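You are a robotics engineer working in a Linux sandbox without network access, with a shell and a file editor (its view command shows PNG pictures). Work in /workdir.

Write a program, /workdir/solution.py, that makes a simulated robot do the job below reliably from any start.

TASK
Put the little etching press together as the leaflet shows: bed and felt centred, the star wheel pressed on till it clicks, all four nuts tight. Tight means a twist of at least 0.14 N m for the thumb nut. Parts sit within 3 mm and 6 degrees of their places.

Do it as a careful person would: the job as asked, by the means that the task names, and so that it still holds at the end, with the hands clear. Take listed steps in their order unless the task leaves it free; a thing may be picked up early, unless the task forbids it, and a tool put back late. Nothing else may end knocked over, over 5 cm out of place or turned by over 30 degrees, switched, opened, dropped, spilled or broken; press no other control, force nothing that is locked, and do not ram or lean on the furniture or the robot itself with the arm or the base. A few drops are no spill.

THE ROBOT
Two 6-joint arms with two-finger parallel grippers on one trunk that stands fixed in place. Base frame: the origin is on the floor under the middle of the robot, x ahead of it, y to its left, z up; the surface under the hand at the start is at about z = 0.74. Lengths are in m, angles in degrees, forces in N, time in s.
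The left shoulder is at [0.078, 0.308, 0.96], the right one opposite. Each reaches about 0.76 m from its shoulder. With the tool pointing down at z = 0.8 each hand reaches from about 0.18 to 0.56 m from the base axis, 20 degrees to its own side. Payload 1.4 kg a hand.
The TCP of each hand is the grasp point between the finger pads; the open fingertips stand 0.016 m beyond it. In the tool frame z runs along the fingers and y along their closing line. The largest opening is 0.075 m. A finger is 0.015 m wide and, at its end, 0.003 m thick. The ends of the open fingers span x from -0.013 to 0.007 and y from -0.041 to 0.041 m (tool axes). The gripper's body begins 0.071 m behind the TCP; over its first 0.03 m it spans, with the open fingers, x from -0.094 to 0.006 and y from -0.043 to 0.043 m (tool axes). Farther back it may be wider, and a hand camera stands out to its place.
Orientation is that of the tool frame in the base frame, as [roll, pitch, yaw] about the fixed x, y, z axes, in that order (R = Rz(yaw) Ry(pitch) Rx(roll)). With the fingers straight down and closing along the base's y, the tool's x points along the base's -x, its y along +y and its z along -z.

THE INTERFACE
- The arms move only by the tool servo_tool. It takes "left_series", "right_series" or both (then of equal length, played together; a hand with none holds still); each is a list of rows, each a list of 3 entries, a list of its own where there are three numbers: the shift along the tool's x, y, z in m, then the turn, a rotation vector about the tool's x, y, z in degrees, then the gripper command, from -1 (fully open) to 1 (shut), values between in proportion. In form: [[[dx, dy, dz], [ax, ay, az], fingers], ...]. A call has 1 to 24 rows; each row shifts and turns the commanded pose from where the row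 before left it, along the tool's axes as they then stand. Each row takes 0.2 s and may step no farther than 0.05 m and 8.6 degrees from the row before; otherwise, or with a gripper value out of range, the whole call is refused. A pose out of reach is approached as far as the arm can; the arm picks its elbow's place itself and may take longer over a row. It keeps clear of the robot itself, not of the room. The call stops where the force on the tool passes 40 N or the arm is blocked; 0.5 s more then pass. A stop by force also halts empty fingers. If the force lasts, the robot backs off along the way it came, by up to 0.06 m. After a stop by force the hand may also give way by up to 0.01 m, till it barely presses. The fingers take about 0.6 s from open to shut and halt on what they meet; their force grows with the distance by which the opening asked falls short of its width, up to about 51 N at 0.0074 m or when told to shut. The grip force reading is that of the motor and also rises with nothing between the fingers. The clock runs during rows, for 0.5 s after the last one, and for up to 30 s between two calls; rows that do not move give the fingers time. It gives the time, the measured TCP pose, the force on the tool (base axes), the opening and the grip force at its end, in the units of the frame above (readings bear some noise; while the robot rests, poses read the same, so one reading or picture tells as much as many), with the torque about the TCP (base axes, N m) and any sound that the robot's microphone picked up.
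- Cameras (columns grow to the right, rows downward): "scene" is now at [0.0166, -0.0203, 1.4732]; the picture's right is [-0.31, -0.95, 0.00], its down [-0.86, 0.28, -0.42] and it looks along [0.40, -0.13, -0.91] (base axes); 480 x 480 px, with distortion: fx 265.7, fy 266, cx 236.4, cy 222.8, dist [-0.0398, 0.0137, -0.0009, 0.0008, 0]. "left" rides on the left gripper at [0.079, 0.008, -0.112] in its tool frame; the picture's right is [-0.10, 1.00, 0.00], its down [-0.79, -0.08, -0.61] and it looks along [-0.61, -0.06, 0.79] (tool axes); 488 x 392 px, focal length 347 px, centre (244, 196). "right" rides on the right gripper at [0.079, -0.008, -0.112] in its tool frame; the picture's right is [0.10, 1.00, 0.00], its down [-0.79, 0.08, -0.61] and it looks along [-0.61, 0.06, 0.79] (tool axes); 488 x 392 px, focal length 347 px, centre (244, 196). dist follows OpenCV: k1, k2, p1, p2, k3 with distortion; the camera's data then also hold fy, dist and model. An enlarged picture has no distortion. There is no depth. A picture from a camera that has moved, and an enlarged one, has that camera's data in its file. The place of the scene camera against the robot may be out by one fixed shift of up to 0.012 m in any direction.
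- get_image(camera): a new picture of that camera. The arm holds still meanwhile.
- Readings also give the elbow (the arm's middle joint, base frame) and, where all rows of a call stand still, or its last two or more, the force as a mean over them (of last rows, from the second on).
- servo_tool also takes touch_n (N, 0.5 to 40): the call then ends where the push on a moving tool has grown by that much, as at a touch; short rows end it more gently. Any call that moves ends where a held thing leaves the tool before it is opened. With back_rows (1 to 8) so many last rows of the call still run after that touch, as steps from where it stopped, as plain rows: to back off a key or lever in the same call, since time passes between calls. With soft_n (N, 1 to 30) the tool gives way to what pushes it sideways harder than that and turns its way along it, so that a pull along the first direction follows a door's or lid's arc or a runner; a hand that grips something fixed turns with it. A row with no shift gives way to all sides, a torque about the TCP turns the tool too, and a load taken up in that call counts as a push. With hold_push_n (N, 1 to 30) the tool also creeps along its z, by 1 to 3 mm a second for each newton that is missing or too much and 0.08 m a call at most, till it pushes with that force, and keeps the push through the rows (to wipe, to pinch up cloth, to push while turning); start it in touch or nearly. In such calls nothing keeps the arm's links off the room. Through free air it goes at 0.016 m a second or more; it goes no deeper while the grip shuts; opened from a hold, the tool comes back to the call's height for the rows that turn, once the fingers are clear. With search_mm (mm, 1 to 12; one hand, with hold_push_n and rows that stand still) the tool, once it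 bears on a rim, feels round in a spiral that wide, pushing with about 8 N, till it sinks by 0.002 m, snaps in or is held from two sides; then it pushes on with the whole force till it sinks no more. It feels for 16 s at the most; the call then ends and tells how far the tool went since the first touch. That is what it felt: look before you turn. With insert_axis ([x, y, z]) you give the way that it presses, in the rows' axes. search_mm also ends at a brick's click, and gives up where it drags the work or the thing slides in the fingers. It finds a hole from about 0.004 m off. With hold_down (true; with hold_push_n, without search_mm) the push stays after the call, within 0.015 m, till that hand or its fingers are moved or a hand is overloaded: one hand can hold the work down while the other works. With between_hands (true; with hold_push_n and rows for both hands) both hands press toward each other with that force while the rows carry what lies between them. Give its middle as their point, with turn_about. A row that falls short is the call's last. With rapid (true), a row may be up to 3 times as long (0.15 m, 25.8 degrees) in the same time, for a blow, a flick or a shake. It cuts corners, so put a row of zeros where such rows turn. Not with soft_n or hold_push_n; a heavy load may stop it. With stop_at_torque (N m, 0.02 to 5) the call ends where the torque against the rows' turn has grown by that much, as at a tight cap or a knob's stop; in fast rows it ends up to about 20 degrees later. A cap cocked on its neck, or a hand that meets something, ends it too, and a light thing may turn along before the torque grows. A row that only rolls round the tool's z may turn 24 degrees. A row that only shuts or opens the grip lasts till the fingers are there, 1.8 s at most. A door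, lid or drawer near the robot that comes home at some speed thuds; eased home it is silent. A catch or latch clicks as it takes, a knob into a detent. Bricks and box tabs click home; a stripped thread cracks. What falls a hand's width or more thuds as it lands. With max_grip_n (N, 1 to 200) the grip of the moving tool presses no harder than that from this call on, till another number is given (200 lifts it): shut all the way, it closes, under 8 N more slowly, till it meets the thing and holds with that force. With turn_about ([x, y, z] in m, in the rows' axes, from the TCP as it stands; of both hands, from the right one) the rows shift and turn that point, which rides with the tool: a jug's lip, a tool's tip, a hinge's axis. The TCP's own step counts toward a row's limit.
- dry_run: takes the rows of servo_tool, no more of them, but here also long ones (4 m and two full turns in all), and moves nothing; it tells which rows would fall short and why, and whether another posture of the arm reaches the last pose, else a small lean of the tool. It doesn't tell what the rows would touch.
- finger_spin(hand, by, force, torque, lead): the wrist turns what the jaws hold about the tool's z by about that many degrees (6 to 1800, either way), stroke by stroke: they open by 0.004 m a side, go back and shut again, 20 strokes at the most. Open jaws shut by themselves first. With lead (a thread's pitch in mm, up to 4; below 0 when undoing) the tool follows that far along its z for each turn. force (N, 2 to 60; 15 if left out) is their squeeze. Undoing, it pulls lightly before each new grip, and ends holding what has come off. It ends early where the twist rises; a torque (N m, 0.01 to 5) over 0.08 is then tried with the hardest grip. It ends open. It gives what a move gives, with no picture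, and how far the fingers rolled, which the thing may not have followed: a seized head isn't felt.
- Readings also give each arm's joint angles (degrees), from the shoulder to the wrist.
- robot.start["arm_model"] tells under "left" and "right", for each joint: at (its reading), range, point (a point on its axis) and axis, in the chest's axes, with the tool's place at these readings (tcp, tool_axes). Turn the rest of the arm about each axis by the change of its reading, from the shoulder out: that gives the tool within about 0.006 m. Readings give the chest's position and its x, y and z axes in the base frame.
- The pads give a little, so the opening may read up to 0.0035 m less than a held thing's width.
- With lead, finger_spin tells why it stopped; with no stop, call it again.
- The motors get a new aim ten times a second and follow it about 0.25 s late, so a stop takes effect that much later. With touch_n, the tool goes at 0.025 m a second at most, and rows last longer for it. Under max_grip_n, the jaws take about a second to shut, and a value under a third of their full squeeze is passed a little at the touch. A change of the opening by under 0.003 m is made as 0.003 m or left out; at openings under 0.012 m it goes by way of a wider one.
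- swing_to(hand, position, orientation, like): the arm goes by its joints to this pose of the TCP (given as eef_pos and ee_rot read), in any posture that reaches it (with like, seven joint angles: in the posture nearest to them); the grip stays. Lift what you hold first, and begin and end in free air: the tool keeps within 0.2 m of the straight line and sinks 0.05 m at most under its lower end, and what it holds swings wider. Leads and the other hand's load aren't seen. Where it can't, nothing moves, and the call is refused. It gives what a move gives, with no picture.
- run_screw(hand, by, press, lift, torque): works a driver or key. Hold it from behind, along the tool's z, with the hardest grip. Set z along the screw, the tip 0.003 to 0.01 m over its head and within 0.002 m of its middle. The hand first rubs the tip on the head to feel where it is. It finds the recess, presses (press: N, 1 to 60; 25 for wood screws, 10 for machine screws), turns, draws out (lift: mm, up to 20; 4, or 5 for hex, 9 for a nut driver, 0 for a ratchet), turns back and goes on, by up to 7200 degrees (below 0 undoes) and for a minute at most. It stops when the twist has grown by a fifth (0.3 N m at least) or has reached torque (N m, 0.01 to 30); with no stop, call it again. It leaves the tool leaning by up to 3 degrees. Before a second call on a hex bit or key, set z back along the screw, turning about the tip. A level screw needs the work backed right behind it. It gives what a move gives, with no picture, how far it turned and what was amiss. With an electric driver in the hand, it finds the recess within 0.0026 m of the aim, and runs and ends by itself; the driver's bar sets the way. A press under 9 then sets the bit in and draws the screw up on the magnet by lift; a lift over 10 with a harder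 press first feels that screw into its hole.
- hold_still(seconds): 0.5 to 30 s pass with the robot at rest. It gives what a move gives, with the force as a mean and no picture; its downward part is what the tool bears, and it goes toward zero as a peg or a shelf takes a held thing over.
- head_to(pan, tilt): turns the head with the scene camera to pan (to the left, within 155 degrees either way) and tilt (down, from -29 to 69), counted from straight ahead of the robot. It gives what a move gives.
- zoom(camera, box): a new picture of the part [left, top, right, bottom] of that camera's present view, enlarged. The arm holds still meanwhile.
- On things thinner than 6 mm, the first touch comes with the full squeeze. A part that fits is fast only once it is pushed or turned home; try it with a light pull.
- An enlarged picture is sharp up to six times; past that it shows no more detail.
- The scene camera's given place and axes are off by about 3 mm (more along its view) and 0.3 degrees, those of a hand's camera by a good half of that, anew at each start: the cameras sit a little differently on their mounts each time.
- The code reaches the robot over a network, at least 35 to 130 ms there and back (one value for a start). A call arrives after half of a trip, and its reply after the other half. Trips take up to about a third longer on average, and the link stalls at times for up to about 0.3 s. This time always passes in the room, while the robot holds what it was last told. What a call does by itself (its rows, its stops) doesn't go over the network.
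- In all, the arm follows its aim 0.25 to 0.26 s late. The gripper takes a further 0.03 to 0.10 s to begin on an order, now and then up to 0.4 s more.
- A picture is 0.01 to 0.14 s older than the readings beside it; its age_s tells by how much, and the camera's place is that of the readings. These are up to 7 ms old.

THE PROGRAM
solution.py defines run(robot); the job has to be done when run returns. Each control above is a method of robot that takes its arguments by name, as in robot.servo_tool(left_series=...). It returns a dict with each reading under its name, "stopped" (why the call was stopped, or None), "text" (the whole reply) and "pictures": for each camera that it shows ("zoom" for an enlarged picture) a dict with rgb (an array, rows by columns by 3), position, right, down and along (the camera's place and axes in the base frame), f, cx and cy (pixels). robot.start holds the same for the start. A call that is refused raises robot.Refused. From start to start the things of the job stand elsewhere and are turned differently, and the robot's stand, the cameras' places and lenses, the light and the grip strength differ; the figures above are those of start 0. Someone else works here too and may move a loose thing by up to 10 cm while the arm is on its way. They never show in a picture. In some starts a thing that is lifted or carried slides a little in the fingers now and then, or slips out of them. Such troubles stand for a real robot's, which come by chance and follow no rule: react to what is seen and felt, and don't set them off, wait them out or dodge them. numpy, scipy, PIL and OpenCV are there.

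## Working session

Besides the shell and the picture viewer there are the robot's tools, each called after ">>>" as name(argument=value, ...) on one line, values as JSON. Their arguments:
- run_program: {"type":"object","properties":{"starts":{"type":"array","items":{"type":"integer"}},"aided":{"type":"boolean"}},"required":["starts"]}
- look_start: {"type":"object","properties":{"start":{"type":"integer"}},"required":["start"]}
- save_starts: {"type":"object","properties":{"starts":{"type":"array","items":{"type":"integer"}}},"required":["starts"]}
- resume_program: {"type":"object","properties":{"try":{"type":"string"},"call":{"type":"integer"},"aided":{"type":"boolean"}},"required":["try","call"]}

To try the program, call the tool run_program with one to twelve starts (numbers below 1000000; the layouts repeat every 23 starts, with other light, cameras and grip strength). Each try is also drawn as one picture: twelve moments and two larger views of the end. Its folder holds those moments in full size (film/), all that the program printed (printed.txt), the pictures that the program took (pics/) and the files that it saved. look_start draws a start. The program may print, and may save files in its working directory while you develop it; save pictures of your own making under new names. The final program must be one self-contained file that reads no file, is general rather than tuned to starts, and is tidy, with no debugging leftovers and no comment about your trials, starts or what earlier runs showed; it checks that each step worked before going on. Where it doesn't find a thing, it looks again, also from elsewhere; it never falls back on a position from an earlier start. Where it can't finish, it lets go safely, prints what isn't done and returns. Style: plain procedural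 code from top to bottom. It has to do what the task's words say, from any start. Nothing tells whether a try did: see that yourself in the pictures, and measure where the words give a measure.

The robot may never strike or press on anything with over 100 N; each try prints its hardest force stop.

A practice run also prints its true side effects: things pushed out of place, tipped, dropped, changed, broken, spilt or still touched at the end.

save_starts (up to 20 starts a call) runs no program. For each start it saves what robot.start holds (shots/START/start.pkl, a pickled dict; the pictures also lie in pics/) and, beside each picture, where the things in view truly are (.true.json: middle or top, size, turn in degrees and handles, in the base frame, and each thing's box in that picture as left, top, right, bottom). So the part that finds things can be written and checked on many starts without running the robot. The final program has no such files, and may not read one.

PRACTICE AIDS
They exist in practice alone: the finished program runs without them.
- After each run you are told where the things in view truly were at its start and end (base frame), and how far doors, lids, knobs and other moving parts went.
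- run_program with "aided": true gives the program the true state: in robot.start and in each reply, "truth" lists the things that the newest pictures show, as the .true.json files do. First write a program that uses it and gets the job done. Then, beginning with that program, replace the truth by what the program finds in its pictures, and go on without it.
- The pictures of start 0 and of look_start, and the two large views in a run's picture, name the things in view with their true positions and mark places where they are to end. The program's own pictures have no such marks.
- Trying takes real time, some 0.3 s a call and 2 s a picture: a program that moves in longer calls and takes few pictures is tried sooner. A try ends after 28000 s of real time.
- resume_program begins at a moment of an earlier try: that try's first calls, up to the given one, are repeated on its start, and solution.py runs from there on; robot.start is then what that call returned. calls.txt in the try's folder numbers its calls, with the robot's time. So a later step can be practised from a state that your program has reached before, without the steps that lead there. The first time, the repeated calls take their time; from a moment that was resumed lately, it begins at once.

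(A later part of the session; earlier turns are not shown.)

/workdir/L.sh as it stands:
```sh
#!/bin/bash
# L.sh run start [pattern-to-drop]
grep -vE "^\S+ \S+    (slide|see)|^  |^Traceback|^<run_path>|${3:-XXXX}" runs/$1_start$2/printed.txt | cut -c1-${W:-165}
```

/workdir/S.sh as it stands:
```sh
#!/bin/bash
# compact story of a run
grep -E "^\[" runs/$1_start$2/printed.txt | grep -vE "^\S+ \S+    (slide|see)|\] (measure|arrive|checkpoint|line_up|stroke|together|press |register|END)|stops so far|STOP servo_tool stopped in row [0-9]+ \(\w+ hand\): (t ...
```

```bash
cd /workdir && W=175 ./L.sh 034 4 | grep -vE "\] (checkpoint)" | sed -n 1,140p
```

```text
[20 t6] register base q0.73 [582.  58. 744.  -0.  -0.  48.] 
[20 t6] register cheek q0.83 [655. 362. 749.  -0.  -1.  91.] 
[20 t6] register cheek q0.79 [ 654.  253.  861. -127. -128.   -0.] 
[20 t6] register bed q0.86 [ 656. -209.  758.   -0.   -0.   89.] 
[20 t6] register bridge q0.86 [579. 255. 758.   0.   0.  90.] 
[20 t6] register bridge q0.86 [579. 364. 758.   0.   0.  90.] 
[20 t6] register felt q0.78 [ 570. -237.  756.   -1.   -1.   89.] 
[20 t6] register guide q0.76 [499. 273. 756.  -2.   2.  90.] 
[20 t6] register guide q0.75 [499. 222. 756.  -1.   1.  90.] 
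[20 t6] register drive q0.63 [ 483. -126.  764.    0.    0.  -91.] 
[20 t6] register top q0.67 [ 481. -187.  764.   -0.    0.   88.] 
[20 t6] register wheel q0.73 [ 441. -290.  749.   -0.    0.   17.] 
[20 t6] register nut q0.84 [428. 418. 756.  -0.  -0.  25.] 
[20 t6] register nut q0.81 [432. 256. 756.  -0.  -0.  22.] 
[20 t6] register nut q0.81 [419. 337. 756.  -0.  -0.  -0.] 
[20 t6] register block q0.80 [460. 370. 763.  -0.  -0. 106.] 
[20 t6] register block q0.80 [519. 415. 763.  -0.  -0. 149.] 
[20 t6] register nut q0.77 [443. 124. 747.   0.   0.  17.] 
[36 t69] [[70.78 70.78]
 [ 0.    0.  ]] [array([539.6 , 321.05, 740.  ]), array([ 546.82, -199.45,  740.  ])] []
[36 t69] better_stances [array([ 422.,   70., -105.]), array([ 422.,   50., -105.])] 
[44 t124] arrive [ 0.2 -0.1  2.  -0.  -0.1 -0.1] 
[46 t126] arrive [ 0.7 -0.9  0.2  0.1 -0.2 -0.1] 
[47 t128] arrive [-0.7  0.7  0.4 -0.3  0.1  0.2] 
[48 t130] arrive [ 1.2 -0.  -0.2  0.  -0.2 -0.1] 
[50 t134] grip nut left True cost 6.7 open 22.4 hold [   0.    1.   16. -143. -110.   -0.] lean 0 
[60 t152] put_down [ 444.  544.  747.   -0.   -0. -150.] 
[60 t152] set_aside True nut cpu5
[60 t152] better_stances [array([ 422.,   70., -105.]), array([ 422.,   50., -105.])] 
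[66 t165] arrive [-0.7  0.2  1.9 -0.1  0.2 -0.2] 
[68 t167] arrive [-0.4 -1.5 -1.2  0.2  0.1  0.2] 
[69 t170] arrive [-0.   0.6 -0.4 -0.1  0.2  0.2] 
[71 t174] grip base left True cost 6.0 open 17.8 hold [-78. -43.  51. -98.  98.  45.] lean 49 
[77 t189] arrive [ 0.7 -0.2  0.9 -0.1 -0.1  0.1] 
[79 t191] arrive [-0.8 -0.3  0.2 -0.1  0.1  0.1] 
[81 t195] grip base right True cost 4.7 open 9.9 hold [  84.   35.   62. -174.   -0.   47.] lean 30 
[82 t197] together n 8 None [(array([ 7.4, -1.6, 16.4, -0.8, -1.9, -0.3]), array([  4.2,  -3.9, -13.3])), (array([ 4.8,  1.7, 16.2,  0.6, -1.7, -0.3]), array([  1.8,   3. , -1
[83 t199] together n 5 None [(array([12. , -0.5, 10. , -0.5, -3.6,  0.2]), array([ -1.4,  -4.3, -14.7])), (array([10.3,  3.3,  6.5,  0.7, -2.8,  0.1]), array([  6.9,   5.7, -1
[84 t204] together n 23 None [(array([ 1.2,  1.7, -4.8,  1.3, -0.9,  0.6]), array([  5.1,  -4.5, -13.2])), (array([ 1.9,  3.2, -5.4,  1. , -0.4,  0.4]), array([  3.2,   7.9, -
[85 t206] together n 4 None [(array([-0.5,  2. , -2.9,  0.7, -0.1,  0.1]), array([ 2.2, -3. , -6.9])), (array([-0.9,  2.8, -3.7,  0.7,  0.6, -0.1]), array([  0.4,   5.6, -12.4
[86 t208] together n 12 None [(array([ 8. ,  4.6,  1.4,  0.6, -2.2,  1.2]), array([-19.5,  -0.4,  21.6])), (array([ 6.8,  5.7,  2.2,  1.7, -1.3, -0.7]), array([-5.2, -1.7, -1.
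[92 t215] haul miss [10.9  4.7 -0.1  0.  -0.  -0.8] 
[92 t215] better_stances [] 
[98 t234] grip cheek left False cost 2.7 open 38.3 hold [ 23.   7. 109. 104. 104. -38.] lean 41 
[102 t241] register cheek q0.83 [651. 378. 749.  -0.  -0.  92.] 
[108 t256] arrive [ 0.9  1.9  1.5  0.2 -0.2 -0.4] 
[110 t258] arrive [-0.2 -0.3  0.7  0.2 -0.1  0.1] 
[113 t263] grip cheek left True cost 2.6 open 32.3 hold [-23.   7. 109. 104. 104. -38.] lean 41 
[118 t273] measure True cheek miss [   1.9   10.6 -150.5    2.    -0.7    0.8] in hand [  63.   23.   86. -104. -104.   38.] 
[119 t275] arrive [ 3.2 -3.1  2.9 -0.7 -0.8  0.1] 
[121 t275] measure True cheek miss [   5.5    7.3 -142.3    1.4   -0.9    0.2] in hand [  63.   23.   86. -104. -104.   38.] 
[122 t278] arrive [ 0.6  1.4  0.3  0.1 -0.   0.1] 
[124 t278] measure True cheek miss [  -1.2    0.3 -141.5    0.    -0.     0.1] in hand [  63.   23.   87. -104. -104.   38.] 
[125 t281] arrive [ 0.6  0.3  0.9  0.  -0.3 -0. ] 
[126 t283] arrive [-0.2  0.8  0.5  0.2 -0.   0.1] 
[127 t285] arrive [0.2 0.1 1.  0.1 0.2 0.1] 
[127 t285] line_up miss [  -0.3   -0.4 -141.5   -0.3    0.1    0.1] 
[130 t295]   STOP servo_tool stopped in row 4 (left hand): touch
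[132 t295] measure True cheek miss [ 0.8 -0.6  0.   0.2 -0.3 -0.4] in hand [  62.   23.   87. -105. -105.   37.] 
[132 t295] lower True drop 0.0 miss [ 0.8 -0.6  0.   0.2 -0.3 -0.4] 
[136 t299] measure True cheek miss [ 0.2  0.4  0.1  0.4  0.1 -0.3] in hand  
[136 t299] release 0 [('cheek', array([ 0.2,  0.4,  0.1,  0.4,  0.1, -0.3]))] 
[136 t299] set_aside False cheek 
[142 t318] arrive [ 1.3 -1.3  2.8 -0.1 -0.6 -0.1] 
[144 t320] arrive [-0.7  0.8 -2.  -0.1  0.3  0.1] 
[145 t322] arrive [ 0.3 -0.2  0.2  0.3 -0.1 -0. ] 
[148 t326] grip bridge left True cost 15.2 open 14.9 hold [  1.   0.  14. 180.   0.   0.] lean 2 
[154 t338]   STOP servo_tool stopped in row 8 (left hand): touch
[157 t340] put_down [408. 616. 745.   0.   0. 120.] 
[157 t340] set_aside True bridge cpu4
[157 t340] set_aside False cheek 
[163 t357] arrive [-1.1 -1.6  5.2 -0.3 -0.2 -0.4] 
[165 t359] arrive [ 1.   0.1  1.5 -0.4 -0.   0.2] 
[167 t361] grip bridge left True cost 14.6 open 14.9 hold [ -1.   0.  14.   0. 180.   0.] lean 0 
[176 t376] put_down [504. 520. 745.   0.   0. 120.] 
[176 t376] set_aside True bridge cpu3
[176 t376] set_aside False cheek 
[176 t376] TROUBLE no way to take the cheek ['advance', 'advance', 'fetch', 'get_at']
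Trouble: no way to take the cheek
[179 t382] register cheek q0.84 [651. 268. 749.  -0.  -0.  91.] 
[185 t396] arrive [ 2.1  1.6  2.1  0.1 -0.4  0.2] 
[187 t399] arrive [-0.2 -0.4 -0.4 -0.1  0.  -0.1] 
[189 t402] grip cheek left True cost 2.6 open 32.3 hold [-23.   7. 109. 104. 104. -38.] lean 41 
[194 t412] measure True cheek miss [   2.5    9.7 -151.     1.9   -0.4    0.9] in hand [  64.   24.   88. -105. -104.   38.] 
[195 t414] arrive [ 2.8 -1.5  3.2 -0.6 -0.6  0.4] 
[197 t414] measure True cheek miss [   2.3    5.3 -144.1    0.8   -0.5    0.4] in hand [  64.   24.   88. -105. -104.   38.] 
[198 t417] arrive [-0.2  0.4 -1.2  0.2 -0.2 -0.3] 
[200 t417] measure True cheek miss [  -0.2    0.9 -143.2    0.2    0.2   -0.3] in hand [  64.   24.   88. -105. -104.   38.] 
[201 t420] arrive [ 1.1 -0.3  0.7  0.2 -0.1 -0.3] 
[202 t422] arrive [ 0.5  0.6  0.5  0.1 -0.  -0.1] 
[203 t424] arrive [-0.9  0.9 -1.4  0.1 -0.3 -0.1] 
[204 t426] arrive [ 0.6 -0.3 -0.1  0.2 -0.1 -0.1] 
[204 t426] line_up miss [  -0.3    0.7 -142.5    0.     0.2   -0.1] 
[207 t436]   STOP servo_tool stopped in row 3 (left hand): touch
[209 t436] measure True cheek miss [ 0.7 -0.7 -0.1 -0.  -0.2 -0.1] in hand [  64.   24.   88. -105. -105.   38.] 
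[209 t436] lower True drop 0.0 miss [ 0.7 -0.7 -0.1 -0.  -0.2 -0.1] 
[213 t440] measure True cheek miss [ 0.4  0.8 -0.3  0.   0.1 -0. ] in hand  
[213 t440] release 1 [('cheek', array([ 0.4,  0.8, -0.3,  0. ,  0.1, -0. ]))] 
[219 t456] arrive [ 0.5 -1.1  2.6 -0.1 -0.4 -0. ] 
[221 t458] arrive [ 0.1  0.2  0.1 -0.3 -0.2  0.1] 
[223 t461] grip guide left True cost 5.5 open 12.9 hold [  0.   3.  12. 122. 122. -11.] lean 10 
[228 t470] measure True guide miss [  0.5   2.1 -34.   -0.1   0.    0.3] in hand [  -2.    0.   13. -123. -123.   10.] 
[229 t473] arrive [-0.7  0.1  3.4 -0.2  0.2  0. ] 
[231 t473] measure True guide miss [  1.1  -1.  -18.1  -0.4   0.   -0. ] in hand [  -2.    0.   14. -123. -123.   10.] 
[232 t476] arrive [-0.8  0.9 -0.9  0.4 -0.3 -0.1] 
[234 t476] measure True guide miss [  0.4  -1.2 -17.1   0.2   0.   -0.2] in hand [  -2.    0.   14. -123. -123.   10.] 
[235 t480] arrive [ 0.7  0.2  0.1 -0.2  0.  -0. ] 
[235 t480] line_up miss [ -0.3   0.6 -16.4   0.    0.   -0. ] 
[239 t484] measure True guide miss [-0.4 -0.7  0.9 -0.2  0.   0. ] in hand [  -2.    0.   14. -123. -123.   10.] 
[239 t484] lower True drop 0.0 miss [-0.4 -0.7  0.9 -0.2  0.   0. ] 
[243 t488] measure True guide miss [-0.6  0.4 -0.5  0.3  0.  -0.2] in hand  
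[243 t488] release 0 [('guide', array([-0.6,  0.4, -0.5,  0.3,  0. , -0.2]))] 
[249 t501] arrive [-0.   0.3  0.3  0.1  0.   0. ] 
[251 t503] arrive [-0.4  0.8  0.9 -0.2 -0.   0.3] 
[253 t506] grip guide left True cost 7.1 open 12.9 hold [  0.  -1.  15. 127. 127.  -0.] lean 2 
[257 t511] measure True guide miss [  0.9  -0.1 -33.5  -0.5   0.    0.2] in hand [ -1.   0.  15. 126. 126.   2.] 
[258 t514] arrive [-0.2  1.3  1.  -0.   0.1  0.2] 
[260 t514] measure True guide miss [  0.   -0.4 -21.5  -0.    0.    0.1] in hand [ -1.   1.  15. 126. 126.   2.] 
[261 t517] arrive [ 1.2  0.3 -0.2  0.1 -0.3 -0.1] 
[263 t517] measure True guide miss [ -0.3   1.4 -16.4   0.2   0.   -0.2] in hand [ -1.   1.  15. 126. 126.   2.] 
[264 t521] arrive [ 0.1 -0.5  0.9  0.  -0.1  0. ] 
[264 t521] line_up miss [  0.4   0.2 -15.6   0.1   0.    0. ] 
[268 t524] measure True guide miss [ 0.1  0.8  0.   0.4  0.  -0.1] in hand [ -0.   1.  15. 127. 126.   2.] 
[268 t524] lower True drop 0.0 miss [ 0.1  0.8  0.   0.4  0.  -0.1] 
[272 t528] measure True guide miss [ 0.5  1.   0.2 -0.5  0.  -0. ] in hand  
[272 t528] release 1 [('guide', array([-0.4,  0.4, -0.5,  0.3,  0. , -0.2]))] 
[280 t550] arrive [ 1.1 -0.6  1.9  0.2  0.1 -0.2] 
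[282 t552] arrive [ 0.1 -0.4 -0.6 -0.3 -0.2  0. ] 
[284 t556] grip drive right True cost 17.4 open 29.4 hold [   0.  -11.   12. -122.  122.   11.] lean 10 
[288 t564] measure True drive miss [-11.8   0.6 -97.5  -0.3   0.   -0.3] in hand [ -11.    0.   12.  123. -123.   -9.] 
[289 t567] arrive [ 4.1  3.1  5.9  1.4 -0.6 -0.5] 
[291 t567] measure True drive miss [ -5.9   2.1 -87.8   0.3   0.   -0.3] in hand [ -11.    0.   12.  123. -123.   -9.] 
[292 t571] arrive [-0.   0.6 -0.7  0.1 -0.1  0.4] 
[294 t571] measure True drive miss [ -2.1  -0.7 -88.1   0.1   0.    0.6] in hand [ -11.    0.   12.  123. -123.   -9.] 
[295 t574] arrive [ 0.9  0.2  1.4  0.  -0.2  0.1] 
[296 t577] arrive [ 0.2  0.4 -0.3 -0.2 -0.1  0. ] 
[296 t577] line_up miss [ -0.4   0.1 -88.8   0.2   0.    0. ] 
[300 t582] measure True drive miss [  0.2   0.8 -28.9   2.3   0.   -1.1] in hand [ -10.    0.   10.  121. -121.  -11.] 
[300 t582] lower True drop 30.0 miss [  0.2   0.8 -28.9   2.3   0.   -1.1] 
[305 t588] measure True drive miss [-8.2 -2.8 -0.5 -0.6  0.   0.6] in hand  
```

```bash
cd /workdir && W=175 ./L.sh 034 4 | grep -vE "\] (checkpoint|arrive)" | sed -n '/release 0 \[(.drive/,$p' | head -60; ls runs/034_start4 | head -5; ls runs/034_start4/v_* | wc -l
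```

```text
calls.txt
ck_0036.pkl
ck_0098.pkl
ck_0136.pkl
ck_0157.pkl
121
```

```bash
cd /workdir && cat src/50*.py src/65*.py
```

```text
# ---------------------------------------------------------------- fitting models to pictures

NOTHING = Record(score=0.0, amount=0.0, surprise=0.0)


def pixels(view, points):
    """Where points given in the camera's frame lie in a view."""
    return points[..., :2] / np.maximum(points[..., 2:], 1) * view.f + view.centre


def make_view(camera, rgb, f, centre):
    return Record(camera=camera, rgb=rgb, f=f, centre=np.array(centre), size=np.array(rgb.shape[1::-1]),
                  smooth=cv2.GaussianBlur(rgb.astype(np.float32), (0, 0), 0.8))


def zoom(camera, low, high, most=6):
    """An enlarged view of at least this box of the camera's picture."""
    share = np.clip(((high - low) / camera.size).max(), 1 / most, 1)
    half = camera.size * share / 2
    middle = np.clip((low + high) / 2, half, camera.size - half)
    box_ = np.r_[middle - half, middle + half].clip(0, np.tile(camera.size, 2))
    picture = world.robot.zoom(camera=camera.name, box=box_.tolist())['pictures']['zoom']
    if camera.on is not None:
        note_joints(camera.on, solve(camera.on, camera_reading(picture) @ inverse(camera.given)))
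    return make_view(camera, picture['rgb'], picture['f'], (picture['cx'], picture['cy']))


def plain_pixels(camera, points):
    """Where points of the room lie in a camera's own picture, with the lens's distortion."""
    seen = apply(inverse(where(camera)), points)
    flat = (seen[:, :2] / np.maximum(seen[:, 2:], 1)).clip(-1.2, 1.2)
    r2 = (flat ** 2).sum(1, keepdims=True)
    return flat * (1 + camera.barrel[0] * r2 + camera.barrel[1] * r2 ** 2) * camera.f + camera.centre


def zoom_on(camera, points, margin=8.0):
    """An enlarged view of points of the room, with a margin in mm around them."""
    uv = plain_pixels(camera, points)
    pad = margin * camera.f / norm(points - spot(where(camera))).min()
    return zoom(camera, (uv.min(0) - pad).clip(0, camera.size), (uv.max(0) + pad).clip(0, camera.size),
                6 if camera.on is None else 4)


def screens(part, view):
    """All that may hide a part from a camera: shapes, their poses and how much to shrink them by."""
    things = [(board.shape, where(board), 2.5) for board in world.boards]
    things += [(body.shape, where(body), 0.12) for body in world.parts if body is not part and body.found]
    things += [(gripper_shape(round(arm.opening), arm is not view.camera.on), arm.tool, -0.6) for arm in world.arms]
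    return things + [(limb, T, 0) for arm in world.arms for limb, T in limbs(arm, true_joints(arm))]


def in_sight(points, eye, things):
    """Which points of the room none of the things hides from eye."""
    clear = np.ones(len(points), bool)
    if not len(points):
        return clear
    middle = points.mean(0)
    spread, way = norm(points - middle).max(), unit(middle - eye)
    for shape, T, slack in things:
        centre = spot(T, (shape.low + shape.high) / 2) - eye
        off = norm(centre - way * np.clip(centre @ way, 0, norm(middle - eye)))
        if off < spread + norm(shape.high - shape.low) / 2 and clear.any():
            back = inverse(T)
            clear[clear] = ~hidden(shape, apply(back, points[clear]), spot(back, eye), slack)
    return clear


def edge_samples(shape, T, view, C, things):
    """The visible edge points of a shape at T from a camera at C, with their pixels, normals and weights."""
    eye = spot(inverse(T), spot(C))
    points, tangents = outline(shape, eye)
    M = inverse(C) @ T
    seen = apply(M, points)
    uv = pixels(view, seen)
    keep = np.flatnonzero((seen[:, 2] > 20) & ((uv > 3) & (uv < view.size - 4)).all(1))
    keep = keep[~hidden(shape, points[keep], eye)]
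    keep = keep[in_sight(apply(T, points[keep]), spot(C), things)]
    way = (pixels(view, apply(M, points[keep] + 0.1 * tangents[keep])) - uv[keep]) * 10
    return Record(points=points[keep], uv=uv[keep], normals=unit(way)[:, ::-1] * [-1, 1],
                  weights=np.minimum(1, norm(way) * shape.step / 3))


def edge_slopes(samples, T, view, C):
    """How far each sample moves along its normal for a nudge of the shape."""
    room = apply(T, samples.points)
    seen = apply(inverse(C), room)
    slope = np.c_[samples.normals, -(samples.normals * seen[:, :2]).sum(1) / seen[:, 2]] * view.f / seen[:, 2:]
    slope = slope @ C[:3, :3].T
    return np.c_[slope, np.cross(room - spot(T), slope) * RAD], pixels(view, seen)


def nearby_edges(view, samples, reach):
    """The four strongest edges of the picture along each sample's normal: their offsets and strengths (0 to 1)."""
    steps = np.arange(-reach - 2, reach + 3, dtype=np.float32)
    profile = 0
    for aside in (-1.5, 0, 1.5):
        start = samples.uv - 0.5 + samples.normals[:, ::-1] * [aside, -aside]
        grid = (start[:, None] + samples.normals[:, None] * steps[:, None]).astype(np.float32)
        profile = profile + cv2.remap(view.smooth, grid, None, cv2.INTER_LINEAR, borderMode=cv2.BORDER_REPLICATE)
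    slope = norm(profile[:, 2:] - profile[:, :-2]) / 6
    a, b, c = slope[:, :-2], slope[:, 1:-1], slope[:, 2:]
    peaks = np.where((b > a) & (b >= c), b, 0)
    offsets = (steps[2:-2] + 0.5 * (a - c) / np.minimum(a - 2 * b + c, -1e-6)) * (peaks > 0)
    best = np.argsort(-peaks, axis=1)[:, :4]
    peaks = np.take_along_axis(peaks, best, 1)
    return np.take_along_axis(offsets, best, 1), peaks ** 2 / (peaks ** 2 + 4.0 ** 2)


def likely_shifts(view, samples, reach, count):
    """The shifts (pixels) within reach at which the samples lie best on edges of their own direction."""
    low = (samples.uv.min(0) - reach - 4).clip(0).astype(int) // 2 * 2
    high = np.minimum(samples.uv.max(0) + reach + 4, view.size).astype(int) // 2 * 2
    small = cv2.resize(view.smooth[low[1]:high[1], low[0]:high[0]], None, fx=0.5, fy=0.5, interpolation=cv2.INTER_AREA)
    gx, gy = cv2.Sobel(small, -1, 1, 0) / 8, cv2.Sobel(small, -1, 0, 1) / 8
    r = int(reach / 2)
    bins = np.round(np.arctan2(samples.normals[:, 1], samples.normals[:, 0]) / np.pi * 8).astype(int) % 8
    cells = np.round((samples.uv - low) / 2 - 0.5).astype(int)
    votes = np.zeros((2 * r + 1, 2 * r + 1), np.float32)
    for b in np.unique(bins):
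        c, s = np.cos(b * np.pi / 8), np.sin(b * np.pi / 8)
        head_on, aside = ((gx * c + gy * s) ** 2).sum(2), ((gy * c - gx * s) ** 2).sum(2)
        match = cv2.GaussianBlur((head_on / (head_on + 4 * aside + 25)).astype(np.float32), (0, 0), 1)
        match = cv2.copyMakeBorder(match, r, r + 2, r, r + 2, cv2.BORDER_CONSTANT, value=0.1)
        for (u, v), weight in zip(cells[bins == b], samples.weights[bins == b]):
            votes += weight * match[v:v + 2 * r + 1, u:u + 2 * r + 1]
    peaks = np.argwhere(votes == cv2.dilate(votes, np.ones((5, 5), np.uint8)))
    return (peaks[np.argsort(-votes[tuple(peaks.T)])[:count], ::-1] - r) * 2.0


def settle(shape, T, step, view, C, things, prior, doubt):
    """Refine the nudge that lays a shape on the picture's edges, from about doubt pixels off."""
    stages = [(20, (8, 6, 4, 3)), (10, (3, 2.5, 2, 1.5)), (5, (1.5, 1, 1, 0.8))]
    for reach, widths in stages[0 if doubt > 3.5 else 1:]:
        samples = edge_samples(shape, nudge(T, step), view, C, things)
        if samples.weights.sum() < 8:
            return NOTHING
        offsets, strengths = nearby_edges(view, samples, reach)
        for width in np.repeat(widths, 2):
            J, uv = edge_slopes(samples, nudge(T, step), view, C)
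            misses = offsets - ((uv - samples.uv) * samples.normals).sum(1, keepdims=True)
            shares = strengths * np.exp(-0.5 * (misses / width) ** 2)
            shares /= shares.sum(1, keepdims=True) + 0.15
            information = J.T @ (J * (shares.sum(1) * samples.weights / width ** 2)[:, None])
            pull = J.T @ ((shares * misses).sum(1) * samples.weights / width ** 2) + information @ step
            step = np.linalg.solve(information + prior, pull)
    amount = samples.weights.sum()
    return Record(score=shares.sum(1) @ samples.weights / amount, amount=amount, step=step, information=information,
                  pull=pull, surprise=np.sqrt(step @ prior @ step), T=nudge(T, step))


def fit(shape, T, cov, view, things, tries=3):
    """The best fit of a shape expected at T with the covariance cov; its score runs from 0 to about 0.85."""
    C = where(view.camera)
    samples = edge_samples(shape, T, view, C, things)
    if samples.weights.sum() < 8:
        return NOTHING
    cov = cov + 1e-4 * np.eye(6)
    prior = np.linalg.inv(cov)
    J = edge_slopes(samples, T, view, C)[0]
    doubt = np.sqrt(np.percentile(((J @ cov) * J).sum(1), 90))
    starts = [np.zeros(6)]
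    if doubt > 3.5:
        shifts = likely_shifts(view, samples, min(3 * doubt, 150), tries)
        starts = [np.linalg.solve(J.T @ J / 100 + prior, J.T @ (samples.normals @ s) / 100) for s in shifts]
    fits = [settle(shape, T, step, view, C, things, prior, doubt) for step in starts]
    return max(fits, key=lambda found: found.score and found.score - 0.002 * found.surprise ** 2)


def relative_sway(thing, camera, point):
    return sway(thing, point) - sway(camera, point)


def fit_error(part, view, rough=0.0):
    """The covariance of what even the best fit of a part gets wrong; it is largest along the line of sight."""
    way = spot(where(part), (part.shape.low + part.shape.high) / 2) - spot(where(view.camera))
    blur = 0.08 + 0.0005 * norm(way)
    cov = np.diag(six(blur + 4 * rough, 0.1 + 25 * blur / part.shape.radius + rough) ** 2)
    cov[:3, :3] += np.outer(way, way) * ((0.006 if view.camera.on else 0.025) + 1.2 * blur / part.shape.radius) ** 2
    return cov


def learn(part, view, found):
    """Update the filter with a fit; say whether the change was small enough to be taken at its word."""
    rough = 0.1 * max(norm(found.step[3:]), norm(found.step[:3]) / 5) * (view.camera.on is not None)
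    rough *= rough > 0.2
    damp = np.linalg.inv(np.eye(6) + found.information @ fit_error(part, view, rough))
    absorb(relative_sway(part, view.camera, spot(where(part))), damp @ found.information, damp @ found.pull)
    return not rough


def try_fit(part, view, extra=np.zeros(6)):
    """Fit a part where it is expected, with extra standard deviations allowed for its pose."""
    T = where(part)
    H = relative_sway(part, view.camera, spot(T))
    R = both(where(part.on))
    cov = H @ world.cov @ H.T + R @ spread(part, extra) @ R.T + fit_error(part, view) / 2
    return fit(part.shape, T, cov, view, screens(part, view))


def mover(part):
    """What has moved if a part is not where it was: the whole press, if the part is held fast in it."""
    return world.base if part.seated and part.kind in ('cheek', 'guide', 'drive', 'top', 'block') else part


def slack_of(part):
    """How much a part may have moved unnoticed."""
    if part.on is None and part is world.base:
        return six((5, 0.01), (0.01, 4))
    return six(3, 8) if is_arm(part.on) else six((6, 1.5), (2, 8)) if part.on is None else six(2.5, 4)


def sight(part, view, least=0.5):
    """Fit a part to a view and, if it is there or has moved just a little, learn from it."""
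    found = try_fit(part, view)
    in_other_hand = is_arm(part.on) and part.on is not view.camera.on
    if found.amount > 45 and not in_other_hand and (found.score < 0.74 or found.surprise > 3.5):
        slack = slack_of(mover(part))
        moved = try_fit(part, view, slack)
        if moved.score > max(least + 0.08, found.score + (0.05 if found.surprise < 3.5 else -0.01)):
            loosen(mover(part), slack)
            found = moved
    part.last = found
    if found.score < least or found.surprise > (6 if found.amount > 45 else 3) or found.amount < 25:
        return False
    for _ in range(2):
        if found.score < least or learn(part, view, found):
            break
        found = try_fit(part, view)
    return True


def look(camera, parts, points=None, margin=8.0):
    """Take an enlarged picture of some parts (or of the points given) and return those that were seen in it."""
    if points is None:
        points = np.concatenate([apply(where(part), part.shape.corners) for part in parts])
    H = relative_sway(parts[0], camera, points.mean(0))
    view = zoom_on(camera, points, margin + 2 * np.sqrt(np.diag(H @ world.cov @ H.T)[:3].max()))
    world.view = view
    return [part for part in parts if sight(part, view)]


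# ---------------------------------------------------------------- getting to know the place

# A hand's camera sees best this far above its axis, clear of the fingers.
ABOVE_FINGERS = 13


def parts_of(kind):
    return [part for part in world.parts if part.kind == kind]


def list_parts():
    for kind in LOOKS:
        for _ in SEATS.get(kind, [None]):
            world.parts.append(add_body(np.eye(4), six(1, 1), kind=kind, shape=SHAPES[kind], found=False,
                                        sought=False, seated=False, number=None, snug=False, tight=False))
    world.base = world.parts[0]


def overview():
    """A sharp view from the head of all that the arms can reach."""
    return panorama(np.array(list(itertools.product(range(230, 811, 29), range(-640, 621, 30), (740, 860))), float))


def survey():
    """Find the table, the parts and whatever else stands about."""
    world.fixtures, world.red = [], np.zeros((2, 2))
    for part in world.parts:
        part.found = False
    for arm in world.arms:
        park(arm)
    view = world.overview = overview()
    map_table(view)
    search(view, world.parts[:3])
    if not world.base.found:
        raise Trouble('the base is not to be found')
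    map_clutter(view, 'white grey black', 25000)
    search(view, world.parts)
    map_clutter(view, 'blue red brown brass grey white black', 5000)
    note_red_mark(view)
    world.racks = [(part.shape, where(part)) for part in world.parts if part.found and part.kind in RACKED]


def note_red_mark(view):
    """Count the red and all visible pixels at the two places where the base's mark may be."""
    T, C = where(world.base), where(view.camera)
    for count, side in zip(world.red, (-1, 1)):
        points = apply(T, np.array([[x, side * 51, z] for x in range(-24, 25, 3) for z in (5, 6.5, 8)]))
        facing = side * T[:3, 1] @ unit(spot(C) - points[0])
        uv = pixels(view, apply(inverse(C), points)).astype(int)
        seen = in_sight(points, spot(C), screens(world.base, view)) & ((uv >= 0) & (uv < view.size)).all(1)
        count += max(facing - 0.1, 0) * np.array([tinted(view, 'red brown')[uv[seen, 1], uv[seen, 0]].sum(), seen.sum()])


def settle_red_side():
    """Turn the base's frame so that its red mark is on the side of -y; say whether that is certain."""
    votes = 3 * world.red[:, 0] - world.red[:, 1]
    if votes[1] > votes[0]:
        world.base.T, world.red = world.base.T @ turn(Z, 180), world.red[::-1].copy()
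    return abs(votes[0] - votes[1]) > 8


def heading_to(arm, point):
    way = point - SHOULDER * [1, arm.side, 1]
    return np.arctan2(way[..., 1], way[..., 0]) / RAD


def vantage(arm, point, distance, aside=0.0, pitch=0.0, room=25):
    """A free pose of the tool whose camera looks at a point, as near as can be to the distance and turn asked."""
    changes = np.array(list(itertools.product((0, 30, 60, 100, 150), range(-60, 61, 15), range(-50, 51, 10))), float)
    changes = changes[np.argsort(norm(changes * [0.4, 0.6, 1]))]
    tools = pointing(heading_to(arm, point) + aside + changes[:, 1], pitch + changes[:, 2])
    cameras = tools @ arm.camera.T @ turn(X, ABOVE_FINGERS)
    tools = shift(point - (distance + changes[:, :1]) * cameras[:, :3, 2] - spot(cameras)) @ tools
    tools = tools[leeway(arm, tools) > 6][:150]
    free = np.flatnonzero(room_along(arm, solve(arm, tools), room + 1) > room) if len(tools) else []
    if not len(free):
        raise Trouble(f'no place for the {arm.name} hand to look from')
    return tools[free[0]]


def calibrate(arm):
    """Learn an arm's errors by looking at the base and at the parts around it from several sides."""
    good = 0
    for distance, aside, pitch in ((330, 0, 0), (260, 45, 15), (260, -45, -10), (300, 20, 25), (300, -20, 10)):
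        travel(arm, vantage(arm, spot(where(world.base), 60 * Z), distance, aside, pitch, 30 if good else 60))
        view = world.view = zoom(arm.camera, np.zeros(2), arm.camera.size)
        if sight(world.base, view):
            good += 1
            note_red_mark(view)
            for part in world.parts[1:]:
                if part.found and try_fit(part, view).amount > 60:
                    sight(part, view, 0.62)
        if good == 3:
            return
    raise Trouble(f'the {arm.name} hand does not see the base')


def missing():
    return [part for part in world.parts if not part.found]


def review(view):
    """Check that the loose parts in a view are where they are thought to be, and search it for the lost ones."""
    for part in world.parts:
        if part.found and part.on is None:
            whole = edge_samples(part.shape, where(part), view, where(view.camera), []).weights.sum()
            if whole > 30 and not sight(part, view) and part.last.amount > 0.6 * whole and in_view(part, view):
                part.found = False
    search_seats(view)
    search(view, world.parts)
    search(view, world.parts, 0.64, True)


def search_seats(view):
    """Look whether a lost part that is due next has fallen onto its place on the press, or part of the way there."""
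    due = [kind for kind in SEATS if open_seats(kind)][:1]
    for part in [part for part in missing() if part.kind in due and world.base.found]:
        spins = turn(Z, np.arange(0, 90, 15) if part.kind == 'wheel' else [0])
        heights = shift(np.arange(0, ENTRY[part.kind] + 3, 6)[:, None] * way_out(part.kind))
        poses = np.concatenate([where(world.base) @ heights @ SEATS[part.kind][number] @ spin
                                for number in open_seats(part.kind) for spin in spins])
        things, best = screens(part, view), (0.6, None)
        for T in poses:
            taken = any(twin.found and alike(part.kind, where(twin), T, 9, 180) for twin in parts_of(part.kind))
            found = NOTHING if taken else fit(part.shape, T, np.diag(six(2, 3) ** 2), view, things, 1)
            if found.amount > 25 and found.score > best[0]:
                best = max(best, (found.score * np.sqrt(min(1, colour_share(part, found.T, view) / 0.7)), found.T),
                           key=lambda pair: pair[0])
        if best[1] is not None:
            restart(part, best[1], six(2, 3))
            part.found, part.sought = sight(part, view), False


def in_view(part, view):
    uv = pixels(view, apply(inverse(where(view.camera)) @ where(part), part.shape.corners))
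    return ((uv > 0) & (uv < view.size)).all() and view.rgb[uv[:, 1].astype(int), uv[:, 0].astype(int)].max(1).all()


def find_missing():
    """Look for newly lost parts: from the head where they last were, then everywhere, then with the hands."""
    def lost():
        return [part for part in missing() if not part.sought]

    if not lost():
        return
    for arm in world.arms:
        park(arm)
    places = [spot(where(part)) for part in lost() if where(part)[2, 3] > 0]
    if places:
        around = np.array(list(itertools.product(range(-130, 131, 26), range(-130, 131, 26), (TABLE, TABLE + 100))), float)
        review(panorama(np.concatenate([around + place * [1, 1, 0] for place in places])))
    if lost():
        review(overview())
    places += [spot(where(thing)) for thing in [world.base] + world.boards]
    for place, aside in itertools.product(places, (30, -30)):
        for arm in sorted(world.arms, key=lambda arm: -arm.side * place[1]):
            if lost() and not arm.load:
                try:
                    travel(arm, vantage(arm, np.r_[place[:2], TABLE], 300, aside, -10, 40))
                except Trouble:
                    continue
                review(zoom(arm.camera, np.zeros(2), arm.camera.size))
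                park(arm)
    for part in missing():
        part.sought = True


def get_ready():
    """Find everything, and learn the errors of both arms."""
    survey()
    for arm in world.arms:
        use(arm)
        calibrate(arm)
    settle_red_side()
    map_table(world.overview)
```

```bash
cd /workdir && W=175 ./L.sh 034 4 | grep -vE "\] (checkpoint|arrive)" | awk '/^\[305 /{f=1} f' | head -70; ls runs/034_start4/v_* | tr '\n' ' ' | sed 's#runs/034_start4/##g' | cut -c1-3000
```

```text
[305 t588] measure True drive miss [-8.2 -2.8 -0.5 -0.6  0.   0.6] in hand  
[308 t598] measure True drive miss [-2.4 -2.7 -2.9 -0.2  0.   0.1] in hand  
[310 t607] TROUBLE the drive does not sit right ['advance', 'advance', 'g', 'release']
Trouble: the drive does not sit right
[310 t607] set_aside False drive 
[310 t607] TROUBLE no way to take the drive ['advance', 'advance', 'fetch', 'get_at']
Trouble: no way to take the drive
[345 t647] grip wheel right True cost 19.4 open 20.1 hold [ -9.  -9.  34. -47. 113.  27.] lean 60 
[350 t661] measure True wheel miss [-2.5 31.8 -0.5  0.1  0.   0.5] in hand [  23.   -0.   28.   46. -112.  -27.] 
[353 t664] measure True wheel miss [-1.7 26.4  5.3 -0.2  0.  -0.3] in hand [  23.   -0.   29.   46. -112.  -27.] 
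[356 t667] measure True wheel miss [-0.5 18.  -0.1  0.3  0.  -0. ] in hand [  23.   -0.   29.   46. -112.  -27.] 
[356 t667] line_up miss [-0.5 18.  -0.1  0.3  0.  -0. ] 
[360 t672] measure True wheel miss [ 1.2 11.5  5.7  0.   0.  -0.6] in hand [  23.   -0.   28.   46. -110.  -28.] 
[360 t672] lower False drop 0.0 miss [ 1.2 11.5  5.7  0.   0.  -0.6] 
[363 t681] measure True wheel miss [ 1.3 16.5 -1.2 -0.8  0.   0. ] in hand [  23.   -0.   28.   46. -110.  -28.] 
[367 t689] measure True wheel miss [-0.8 24.3  0.8 -0.1  0.  -0.4] in hand [  23.   -0.   28.   46. -110.  -28.] 
[370 t693] measure True wheel miss [-0.  18.   1.3  0.6  0.  -0.1] in hand [  23.   -0.   28.   46. -110.  -28.] 
[372 t698] line_up miss [ 0.1 17.6  0.2 -0.   0.  -0.3] 
[376 t702] measure True wheel miss [ 0.8 11.8  5.1  1.6  0.  -0.4] in hand [  23.   -0.   28.   46. -110.  -28.] 
[377 t721]   TEXT servo_tool the right tool went since the first touch: [0.0026, -0.0017, -0.0034]
[377 t721] push_in None (8,) F [-8.96  2.36 -0.69] T [ 0.09  0.05 -0.04] miss [ 1.   6.6 11.   7.1  0.  -1.3] 
[381 t723] measure False wheel miss [ 0.5  9.2 12.8  2.2  0.  -0.5] in hand [  23.   -0.   28.   46. -110.  -28.] 
[382 t741]   TEXT servo_tool the right tool went since the first touch: [0.0009, 0.0026, 0.0057]
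[382 t741] push_in None (8,) F [-9.99  1.37 -2.47] T [ 0.07  0.01 -0.11] miss [ 4.   7.4  4.1 -0.4  0.   1.4] 
[386 t744] measure False wheel miss [ 2.5  9.   8.4  1.8  0.  -0.6] in hand [  23.   -0.   28.   46. -110.  -28.] 
[386 t744] lower False drop 0.0 miss [ 2.5  9.   8.4  1.8  0.  -0.6] cpu3
[390 t749] measure False wheel miss [ 13.4   4.9 -15.2  -5.8   0.   -0.5] in hand [  23.   -0.   29.   46. -110.  -28.] 
[393 t753] measure False wheel miss [ 1.7 15.5 -0.5 -0.2  0.  -0. ] in hand [  23.   -0.   29.   46. -110.  -28.] 
[395 t758] line_up miss [ 1.8 15.6 -0.  -0.1  0.   0.1] 
[399 t762] measure False wheel miss [ 0.6 10.9  7.9  2.3  0.  -0.7] in hand [  23.   -0.   29.   46. -110.  -28.] 
[400 t780]   STOP servo_tool stopped in row 10 (right hand): it sank and bears again, or is held from two sides
[400 t780]   TEXT servo_tool the right tool went since the first touch: [0.0039, -0.0063, 0.0075]
[400 t780] push_in stopped in row 10 (right hand): it sank and bears again, or  (8,) F [-8.55  3.9   0.27] T [ 0.03  0.05 -0.07] miss [-2.7 -0.9  4.8  8.6  0.  -3.7] 
[403 t782] measure False wheel miss [ 0.1  3.1  2.8  1.3  0.  -0.5] in hand [  23.   -0.   29.   46. -110.  -28.] 
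[403 t782] lower True drop 0.0 miss [ 0.1  3.1  2.8  1.3  0.  -0.5] 
[404 t784] press 6 None F [-6.4   5.15  2.55] T [ 0.05  0.23 -0.05] moved [-0.2  0.2 -0.4  0.1  0.6 -0.1] lead [-0.3 -0.2  0.3 -1.2  4.1  0.3] [ 3.4 -0.6  1.1 -0.2 -0.6 -0.2]
[405 t785] press 10 None F [-12.14   5.44   2.84] T [ 0.08  0.33 -0.03] moved [-0.4  0.1 -0.2 -0.3  0.8 -0.1] lead [-0.8  0.  -0.3 -1.6  6.6  0.5] [ 5.  -1.   1.1  0.  -0.8 -0
[406 t787] press 14 None F [-14.1    7.37   4.27] T [0.14 0.38 0.11] moved [-0.9 -0.2  0.2 -0.9  1.6  0. ] lead [-0.9  0.3 -0.5 -1.4  8.3  0.6] [10.1 -2.7  4.1  0.3 -1.8 -0.9]
[407 t788] press 18 None F [-18.33  10.16   2.39] T [0.06 0.2  0.09] moved [-1.1 -0.5  0.7 -1.6  1.6 -0.1] lead [-1.5  0.2 -0.8 -0.9 10.2  0.9] [11.9 -3.8  4.5  0.7 -2.  -1.1]
[410 t790] measure True wheel miss [-1.9  0.8 -1.2 -0.   0.  -0.3] in hand [  22.   -0.   28.   45. -109.  -28.] 
[410 t790] hold_down False F [ 0.7 -0.2 -0.3] 
[411 t793] press 6 None F [-5.45  4.95  1.15] T [0.07 0.28 0.02] moved [-0.2 -0.   0.  -0.5  0.6 -0.2] lead [-0.4 -0.  -0.1 -0.6  4.2  0.5] [ 3.5 -0.   1.4  0.1 -0.7 -0.1]
[412 t794] press 10 None F [-11.15   3.21  -0.54] T [0.06 0.19 0.04] moved [-0.4  0.1 -0.2 -0.4  0.7 -0.1] lead [-0.8 -0.1  0.1 -1.1  6.8  0.7] [ 5.1 -0.3  1.7  0.2 -0.8 -0.4]
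[413 t796] press 14 None F [-15.01   6.91   0.27] T [0.06 0.23 0.02] moved [-0.6  0.  -0.1 -0.6  0.9 -0.1] lead [-1.2 -0.  -0.3 -1.3  9.3  0.9] [ 7.  -1.2  2.   0.2 -1.1 -0.5]
[414 t797] press 18 None F [-21.13   6.5   -0.08] T [0.12 0.19 0.1 ] moved [-0.8 -0.  -0.  -0.8  1.  -0. ] lead [-1.6 -0.  -0.3 -1.5 11.7  1.1] [ 8.4 -2.   2.3  0.4 -1.2 -0.8]
[415 t798] press 22 None F [-15.12   9.08  -2.62] T [0.15 0.39 0.14] moved [-1.9 -0.   0.1 -2.1  1.8 -0.1] lead [-1.1 -0.1 -0.3 -0.4 13.3  1.4] [18.7 -4.4  3.9  1.1 -2.4 -1.9]
[416 t799] press 26 None F [-13.39   4.72  -3.45] T [0.22 0.35 0.43] moved [-3.5  0.1  0.1 -2.   5.6 -0.6] lead [-0.9 -0.2 -0.3 -0.1 11.1  2.1] [ 36.8 -17.1  10.9  -0.8  -5.8 
[419 t802] measure True wheel miss [-13.9 -25.1  -1.7   6.2   0.    1.4] in hand [  19.    2.   31.   41. -119.  -24.] 
[419 t802] hold_down False F [ 0.6  0.4 -0.9] 
[420 t805] press 6 None F [-2.18  3.51 -1.29] T [0.07 0.01 0.14] moved [-0.4  0.1  0.4 -1.8  1.8 -0.3] lead [-0.1 -0.2 -0.5  0.3  2.9  0.8] [ 7.8 -0.9  1.4  0.2 -2.1 -0.3]
[421 t806] press 10 None F [-5.44  7.83 -1.57] T [ 0.08 -0.09  0.22] moved [-0.9  0.1  0.9 -2.6  1.8 -0.7] lead [-0.5 -0.  -0.6  1.4  4.3  1.6] [10.9 -2.7  0.3  0.4 -2.2 -0.4]
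[422 t807] press 14 None F [-9.04 10.08 -1.51] T [ 0.08 -0.06  0.37] moved [-1.2 -0.   1.2 -2.6  1.9 -1. ] lead [-1.   0.  -0.5  2.4  5.8  2.8] [12.5 -5.2  0.   0.1 -2.2 -0.4]
[423 t808] press 18 None F [-12.29  10.93  -0.92] T [0.12 0.03 0.54] moved [-1.6 -0.2  1.1 -2.4  1.5 -1. ] lead [-1.3  0.  -0.2  3.1  7.7  4.1] [14.3 -6.8  0.5  0.3 -1.8 -0.8]
[424 t810] press 22 None F [-16.01  11.76  -1.68] T [ 0.12 -0.07  0.55] moved [-2.  -0.2  0.9 -2.2  0.9 -0.4] lead [-1.7 -0.1 -0.1  3.5 10.2  4.8] [16.2 -8.5  0.8  0.8 -1.5 -1
[425 t811]   TEXT servo_tool heard: snap
[425 t811] press 26 None F [-11.45  10.01  -3.2 ] T [0.21 0.19 0.92] moved [-3.5 -0.4  0.9 -1.2  3.5 -0.4] lead [-1.1 -0.  -0.5  2.8 10.   5.5] [ 28.2 -22.5   6.7  -1.2  -3.4 
[428 t813] measure True wheel miss [  0.7 -73.2  -5.6   3.1   0.    3.9] in hand [  19.   -4.   31.   47. -118.  -35.] 
[432 t820] measure False wheel miss [-0.7  0.  -1.5  0.   0.   0. ] in hand  
[435 t829] measure False wheel miss [-0.7  0.  -1.5  0.   0.   0. ] in hand  
[437 t840] TROUBLE the wheel does not sit right ['advance', 'advance', 'g', 'release']
Trouble: the wheel does not sit right
[476 t908] register nut q0.77 [412. 434. 756.  -0.   0.  20.] 
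[481 t925] register wheel q0.65 [500.  30. 740.  -2.  -7.   5.] 
[538 t1139] TROUBLE a wheel is not to be found ['f', 'mount', 'advance', 'advance']
Trouble: a wheel is not to be found
[567 t1177] register base q0.60 [457.  46. 744.   0.   0.  85.] 
[592 t1264] register wheel q0.58 [380.  52. 788.  -9.  54. -19.] 
[594 t1272] set_aside False wheel 
[594 t1272] TROUBLE no way to take the wheel ['advance', 'advance', 'fetch', 'get_at']
Trouble: no way to take the wheel
v_0042_left_nut.jpg v_0045_left_nut.jpg v_0052_left_nut.jpg v_0055_left_nut.jpg v_0060_left_nut.jpg v_0064_left_base.jpg v_0067_left_base.jpg v_0075_right_base.jpg v_0078_right_base.jpg v_0091_right_base.jpg v_0092_scene_base.jpg v_0098_left_cheek.jpg v_0106_left_cheek.jpg v_0109_left_cheek.jpg v_0115_left_cheek.jpg v_0118_left_cheek.jpg v_0120_left_cheek.jpg v_0121_scene_cheek.jpg v_0123_left_cheek.jpg v_0124_scene_cheek.jpg v_0131_left_cheek.jpg v_0132_scene_cheek.jpg v_0135_left_cheek.jpg v_0136_scene_cheek.jpg v_0140_left_bridge.jpg v_0143_left_bridge.jpg v_0150_left_bridge.jpg v_0152_left_bridge.jpg v_0157_left_bridge.jpg v_0161_left_bridge.jpg v_0164_left_bridge.jpg v_0169_left_bridge.jpg v_0171_left_bridge.jpg v_0176_left_bridge.jpg v_0183_left_cheek.jpg v_0186_left_cheek.jpg v_0191_left_cheek.jpg v_0194_left_cheek.jpg v_0196_left_cheek.jpg v_0197_scene_cheek.jpg v_0199_left_cheek.jpg v_0200_scene_cheek.jpg v_0208_left_cheek.jpg v_0209_scene_cheek.jpg v_0212_left_cheek.jpg v_0213_scene_cheek.jpg v_0217_left_guide.jpg v_0220_left_guide.jpg v_0225_left_guide.jpg v_0228_left_guide.jpg v_0230_left_guide.jpg v_0231_scene_guide.jpg v_0233_left_guide.jpg v_0234_scene_guide.jpg v_0238_left_guide.jpg v_0239_scene_guide.jpg v_0242_left_guide.jpg v_0243_scene_guide.jpg v_0247_left_guide.jpg v_0250_left_guide.jpg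 v_0255_left_guide.jpg v_0257_left_guide.jpg v_0259_left_guide.jpg v_0260_scene_guide.jpg v_0262_left_guide.jpg v_0263_scene_guide.jpg v_0267_left_guide.jpg v_0268_scene_guide.jpg v_0271_left_guide.jpg v_0272_scene_guide.jpg v_0278_right_drive.jpg v_0281_right_drive.jpg v_0286_right_drive.jpg v_0288_right_drive.jpg v_0290_right_drive.jpg v_0291_scene_drive.jpg v_0293_right_drive.jpg v_0294_scene_drive.jpg v_0299_right_drive.jpg v_0300_scene_drive.jpg v_0304_right_drive.jpg v_0305_scene_drive.jpg v_0308_right_drive.jpg v_0339_right_wheel.jpg v_0342_right_wheel.jpg v_0347_right_wheel.jpg v_0350_right_wheel.jpg v_0352_right_wheel.jpg v_0353_scene_wheel.jpg v_0355_right_wheel.jpg v_0356_scene_wheel.jpg v_0359_right_wheel.jpg v_0360_scene_wheel.jpg v_0363_left_wheel.jpg v_0366_right_wheel.jpg v_0367_scene_wheel.jpg v_0369_right_wheel.jpg v_0370_scene_wheel.jpg v_0375_right_wheel.jpg v_0376_scene_wheel.jpg v_0380_right_wheel.jpg v_0381_scene_wheel.jpg v_0385_right_wheel.jpg v_0386_scene_wheel.jpg v_0389_right_wheel.jpg v_0390_scene_wheel.jpg v_0392_right_wheel.jpg v_0393_scene_wheel.jpg v_0398_right_wheel.jpg v_0399_scene_wheel.jpg v_0402_right_wheel.jpg v_0403_scene_wheel.jpg v_0409_right_wheel.jpg v_0410_scene_wheel.jpg v_0418_right_wheel.jpg v_0419_scene_wheel.jpg v_0427_right_wheel.jpg v_0428_scene_wheel.jpg v_0431_right_wheel.jpg v_0432_scene_wheel.jpg v_0435_right_wheel.jpg 
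```

```bash
cd /workdir && W=150 ./S.sh 034 8 "register|lower True|release [0-9]" | cut -c1-150 | head -70
```

```text
[28 t69] [[21.32 21.32]
[28 t69] better_stances [([452., -30., -75.]), array([452., 30., 0.])] 
[37 t114] grip nut right True cost 7.5 open 22.7 hold [ 0. -1. 16. 143. -110. 0.] lean 1 
[48 t136] put_down [ 444. -572. 747. 0. 0. 120.] 
[48 t136] set_aside True nut cpu5
[48 t136] better_stances [([452., -30., -75.]), array([452., 30., 0.])] 
[59 t163] grip base left True cost 4.7 open 9.9 hold [-84. 35. 62. 0. 150. -0.] lean 30 
[70 t183] grip base right True cost 6.3 open 17.8 hold [ 78. -47. 51. -98. 98. 45.] lean 50 
[81 t204] haul miss [ 7.5 -7.7 -0.1 -0. -0. 0.2] 
[81 t204] better_stances [] 
[93 t231] grip cheek left True cost 3.2 open 32.3 hold [ 23. 7. 109. 104. 104. -38.] lean 40 
[126 t283] grip cheek left True cost 2.6 open 32.3 hold [ 23. 7. 109. 104. 104. -38.] lean 40 
[162 t354] grip guide right True cost 20.6 open 12.6 hold [ 0. 17. 12. 104. 104. -38.] lean 39 
[197 t411] grip guide left True cost 9.4 open 12.4 hold [ -0. -9. 15. -127. -127. -0.] lean 1 
[230 t465] grip drive right True cost 17.4 open 29.4 hold [ -2. -11. 12. -118. 116. 0.] lean 12 
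[260 t514] grip wheel right True cost 28.3 open 20.2 hold [ -5. -5. 36. -144. -60. -53.] lean 40 
[281 t551] TEXT heard: snap
[294 t578] set_aside False bed 
[306 t602] draw_nearer True [ 618. -302. 761. 0. 1. 117.] 
[321 t633] grip bed right True cost 12.1 open 55.4 hold [ 91. 0. 15. 0. -170. 0.] lean 10 
[355 t696] grip felt right True cost 12.1 open 53.8 hold [ -55. 0. 12. -180. 0. 0.] lean 0 
[364 t707] put_down [ 557. -333. 758. -0. 0. 96.] 
[373 t719] grip felt right True cost 15.2 open 53.8 hold [ -60. 0. 15. -179. 0. 16.] lean 10 
[407 t773] grip top right True cost 2.9 open 29.4 hold [ 0. 5. 11. 116. 116. -21.] lean 20 
[441 t836] grip block left True cost 3.2 open 22.1 hold [ -7. 0. 19. 0. 150. 0.] lean 31 
[458 t865] lower False drop 0.0 miss [ -0.2 0.3 -17.1 -0.1 -0. -0.2] 
[476 t897] lower False drop 0.0 miss [ -1.3 -0.4 -12.5 -0.6 -0.3 -0.2] 
[503 t938] grip block left True cost 2.4 open 21.8 hold [ 5. 0. 16. -177. -0. 31.] lean 20 
[506 t946] STOP stopped in row 20 (left hand): the held thing left the tool
[506 t946] TEXT heard: thud
[506 t946] TROUBLE the block slipped out of the left hand 
[600 t1265] TROUBLE a block is not to be found 
[693 t1580] TROUBLE a block is not to be found 
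[786 t1892] TROUBLE a block is not to be found 
[879 t2206] TROUBLE a block is not to be found 
[972 t2524] TROUBLE a block is not to be found 
[972 t2524] cpu 332 rss 632
```

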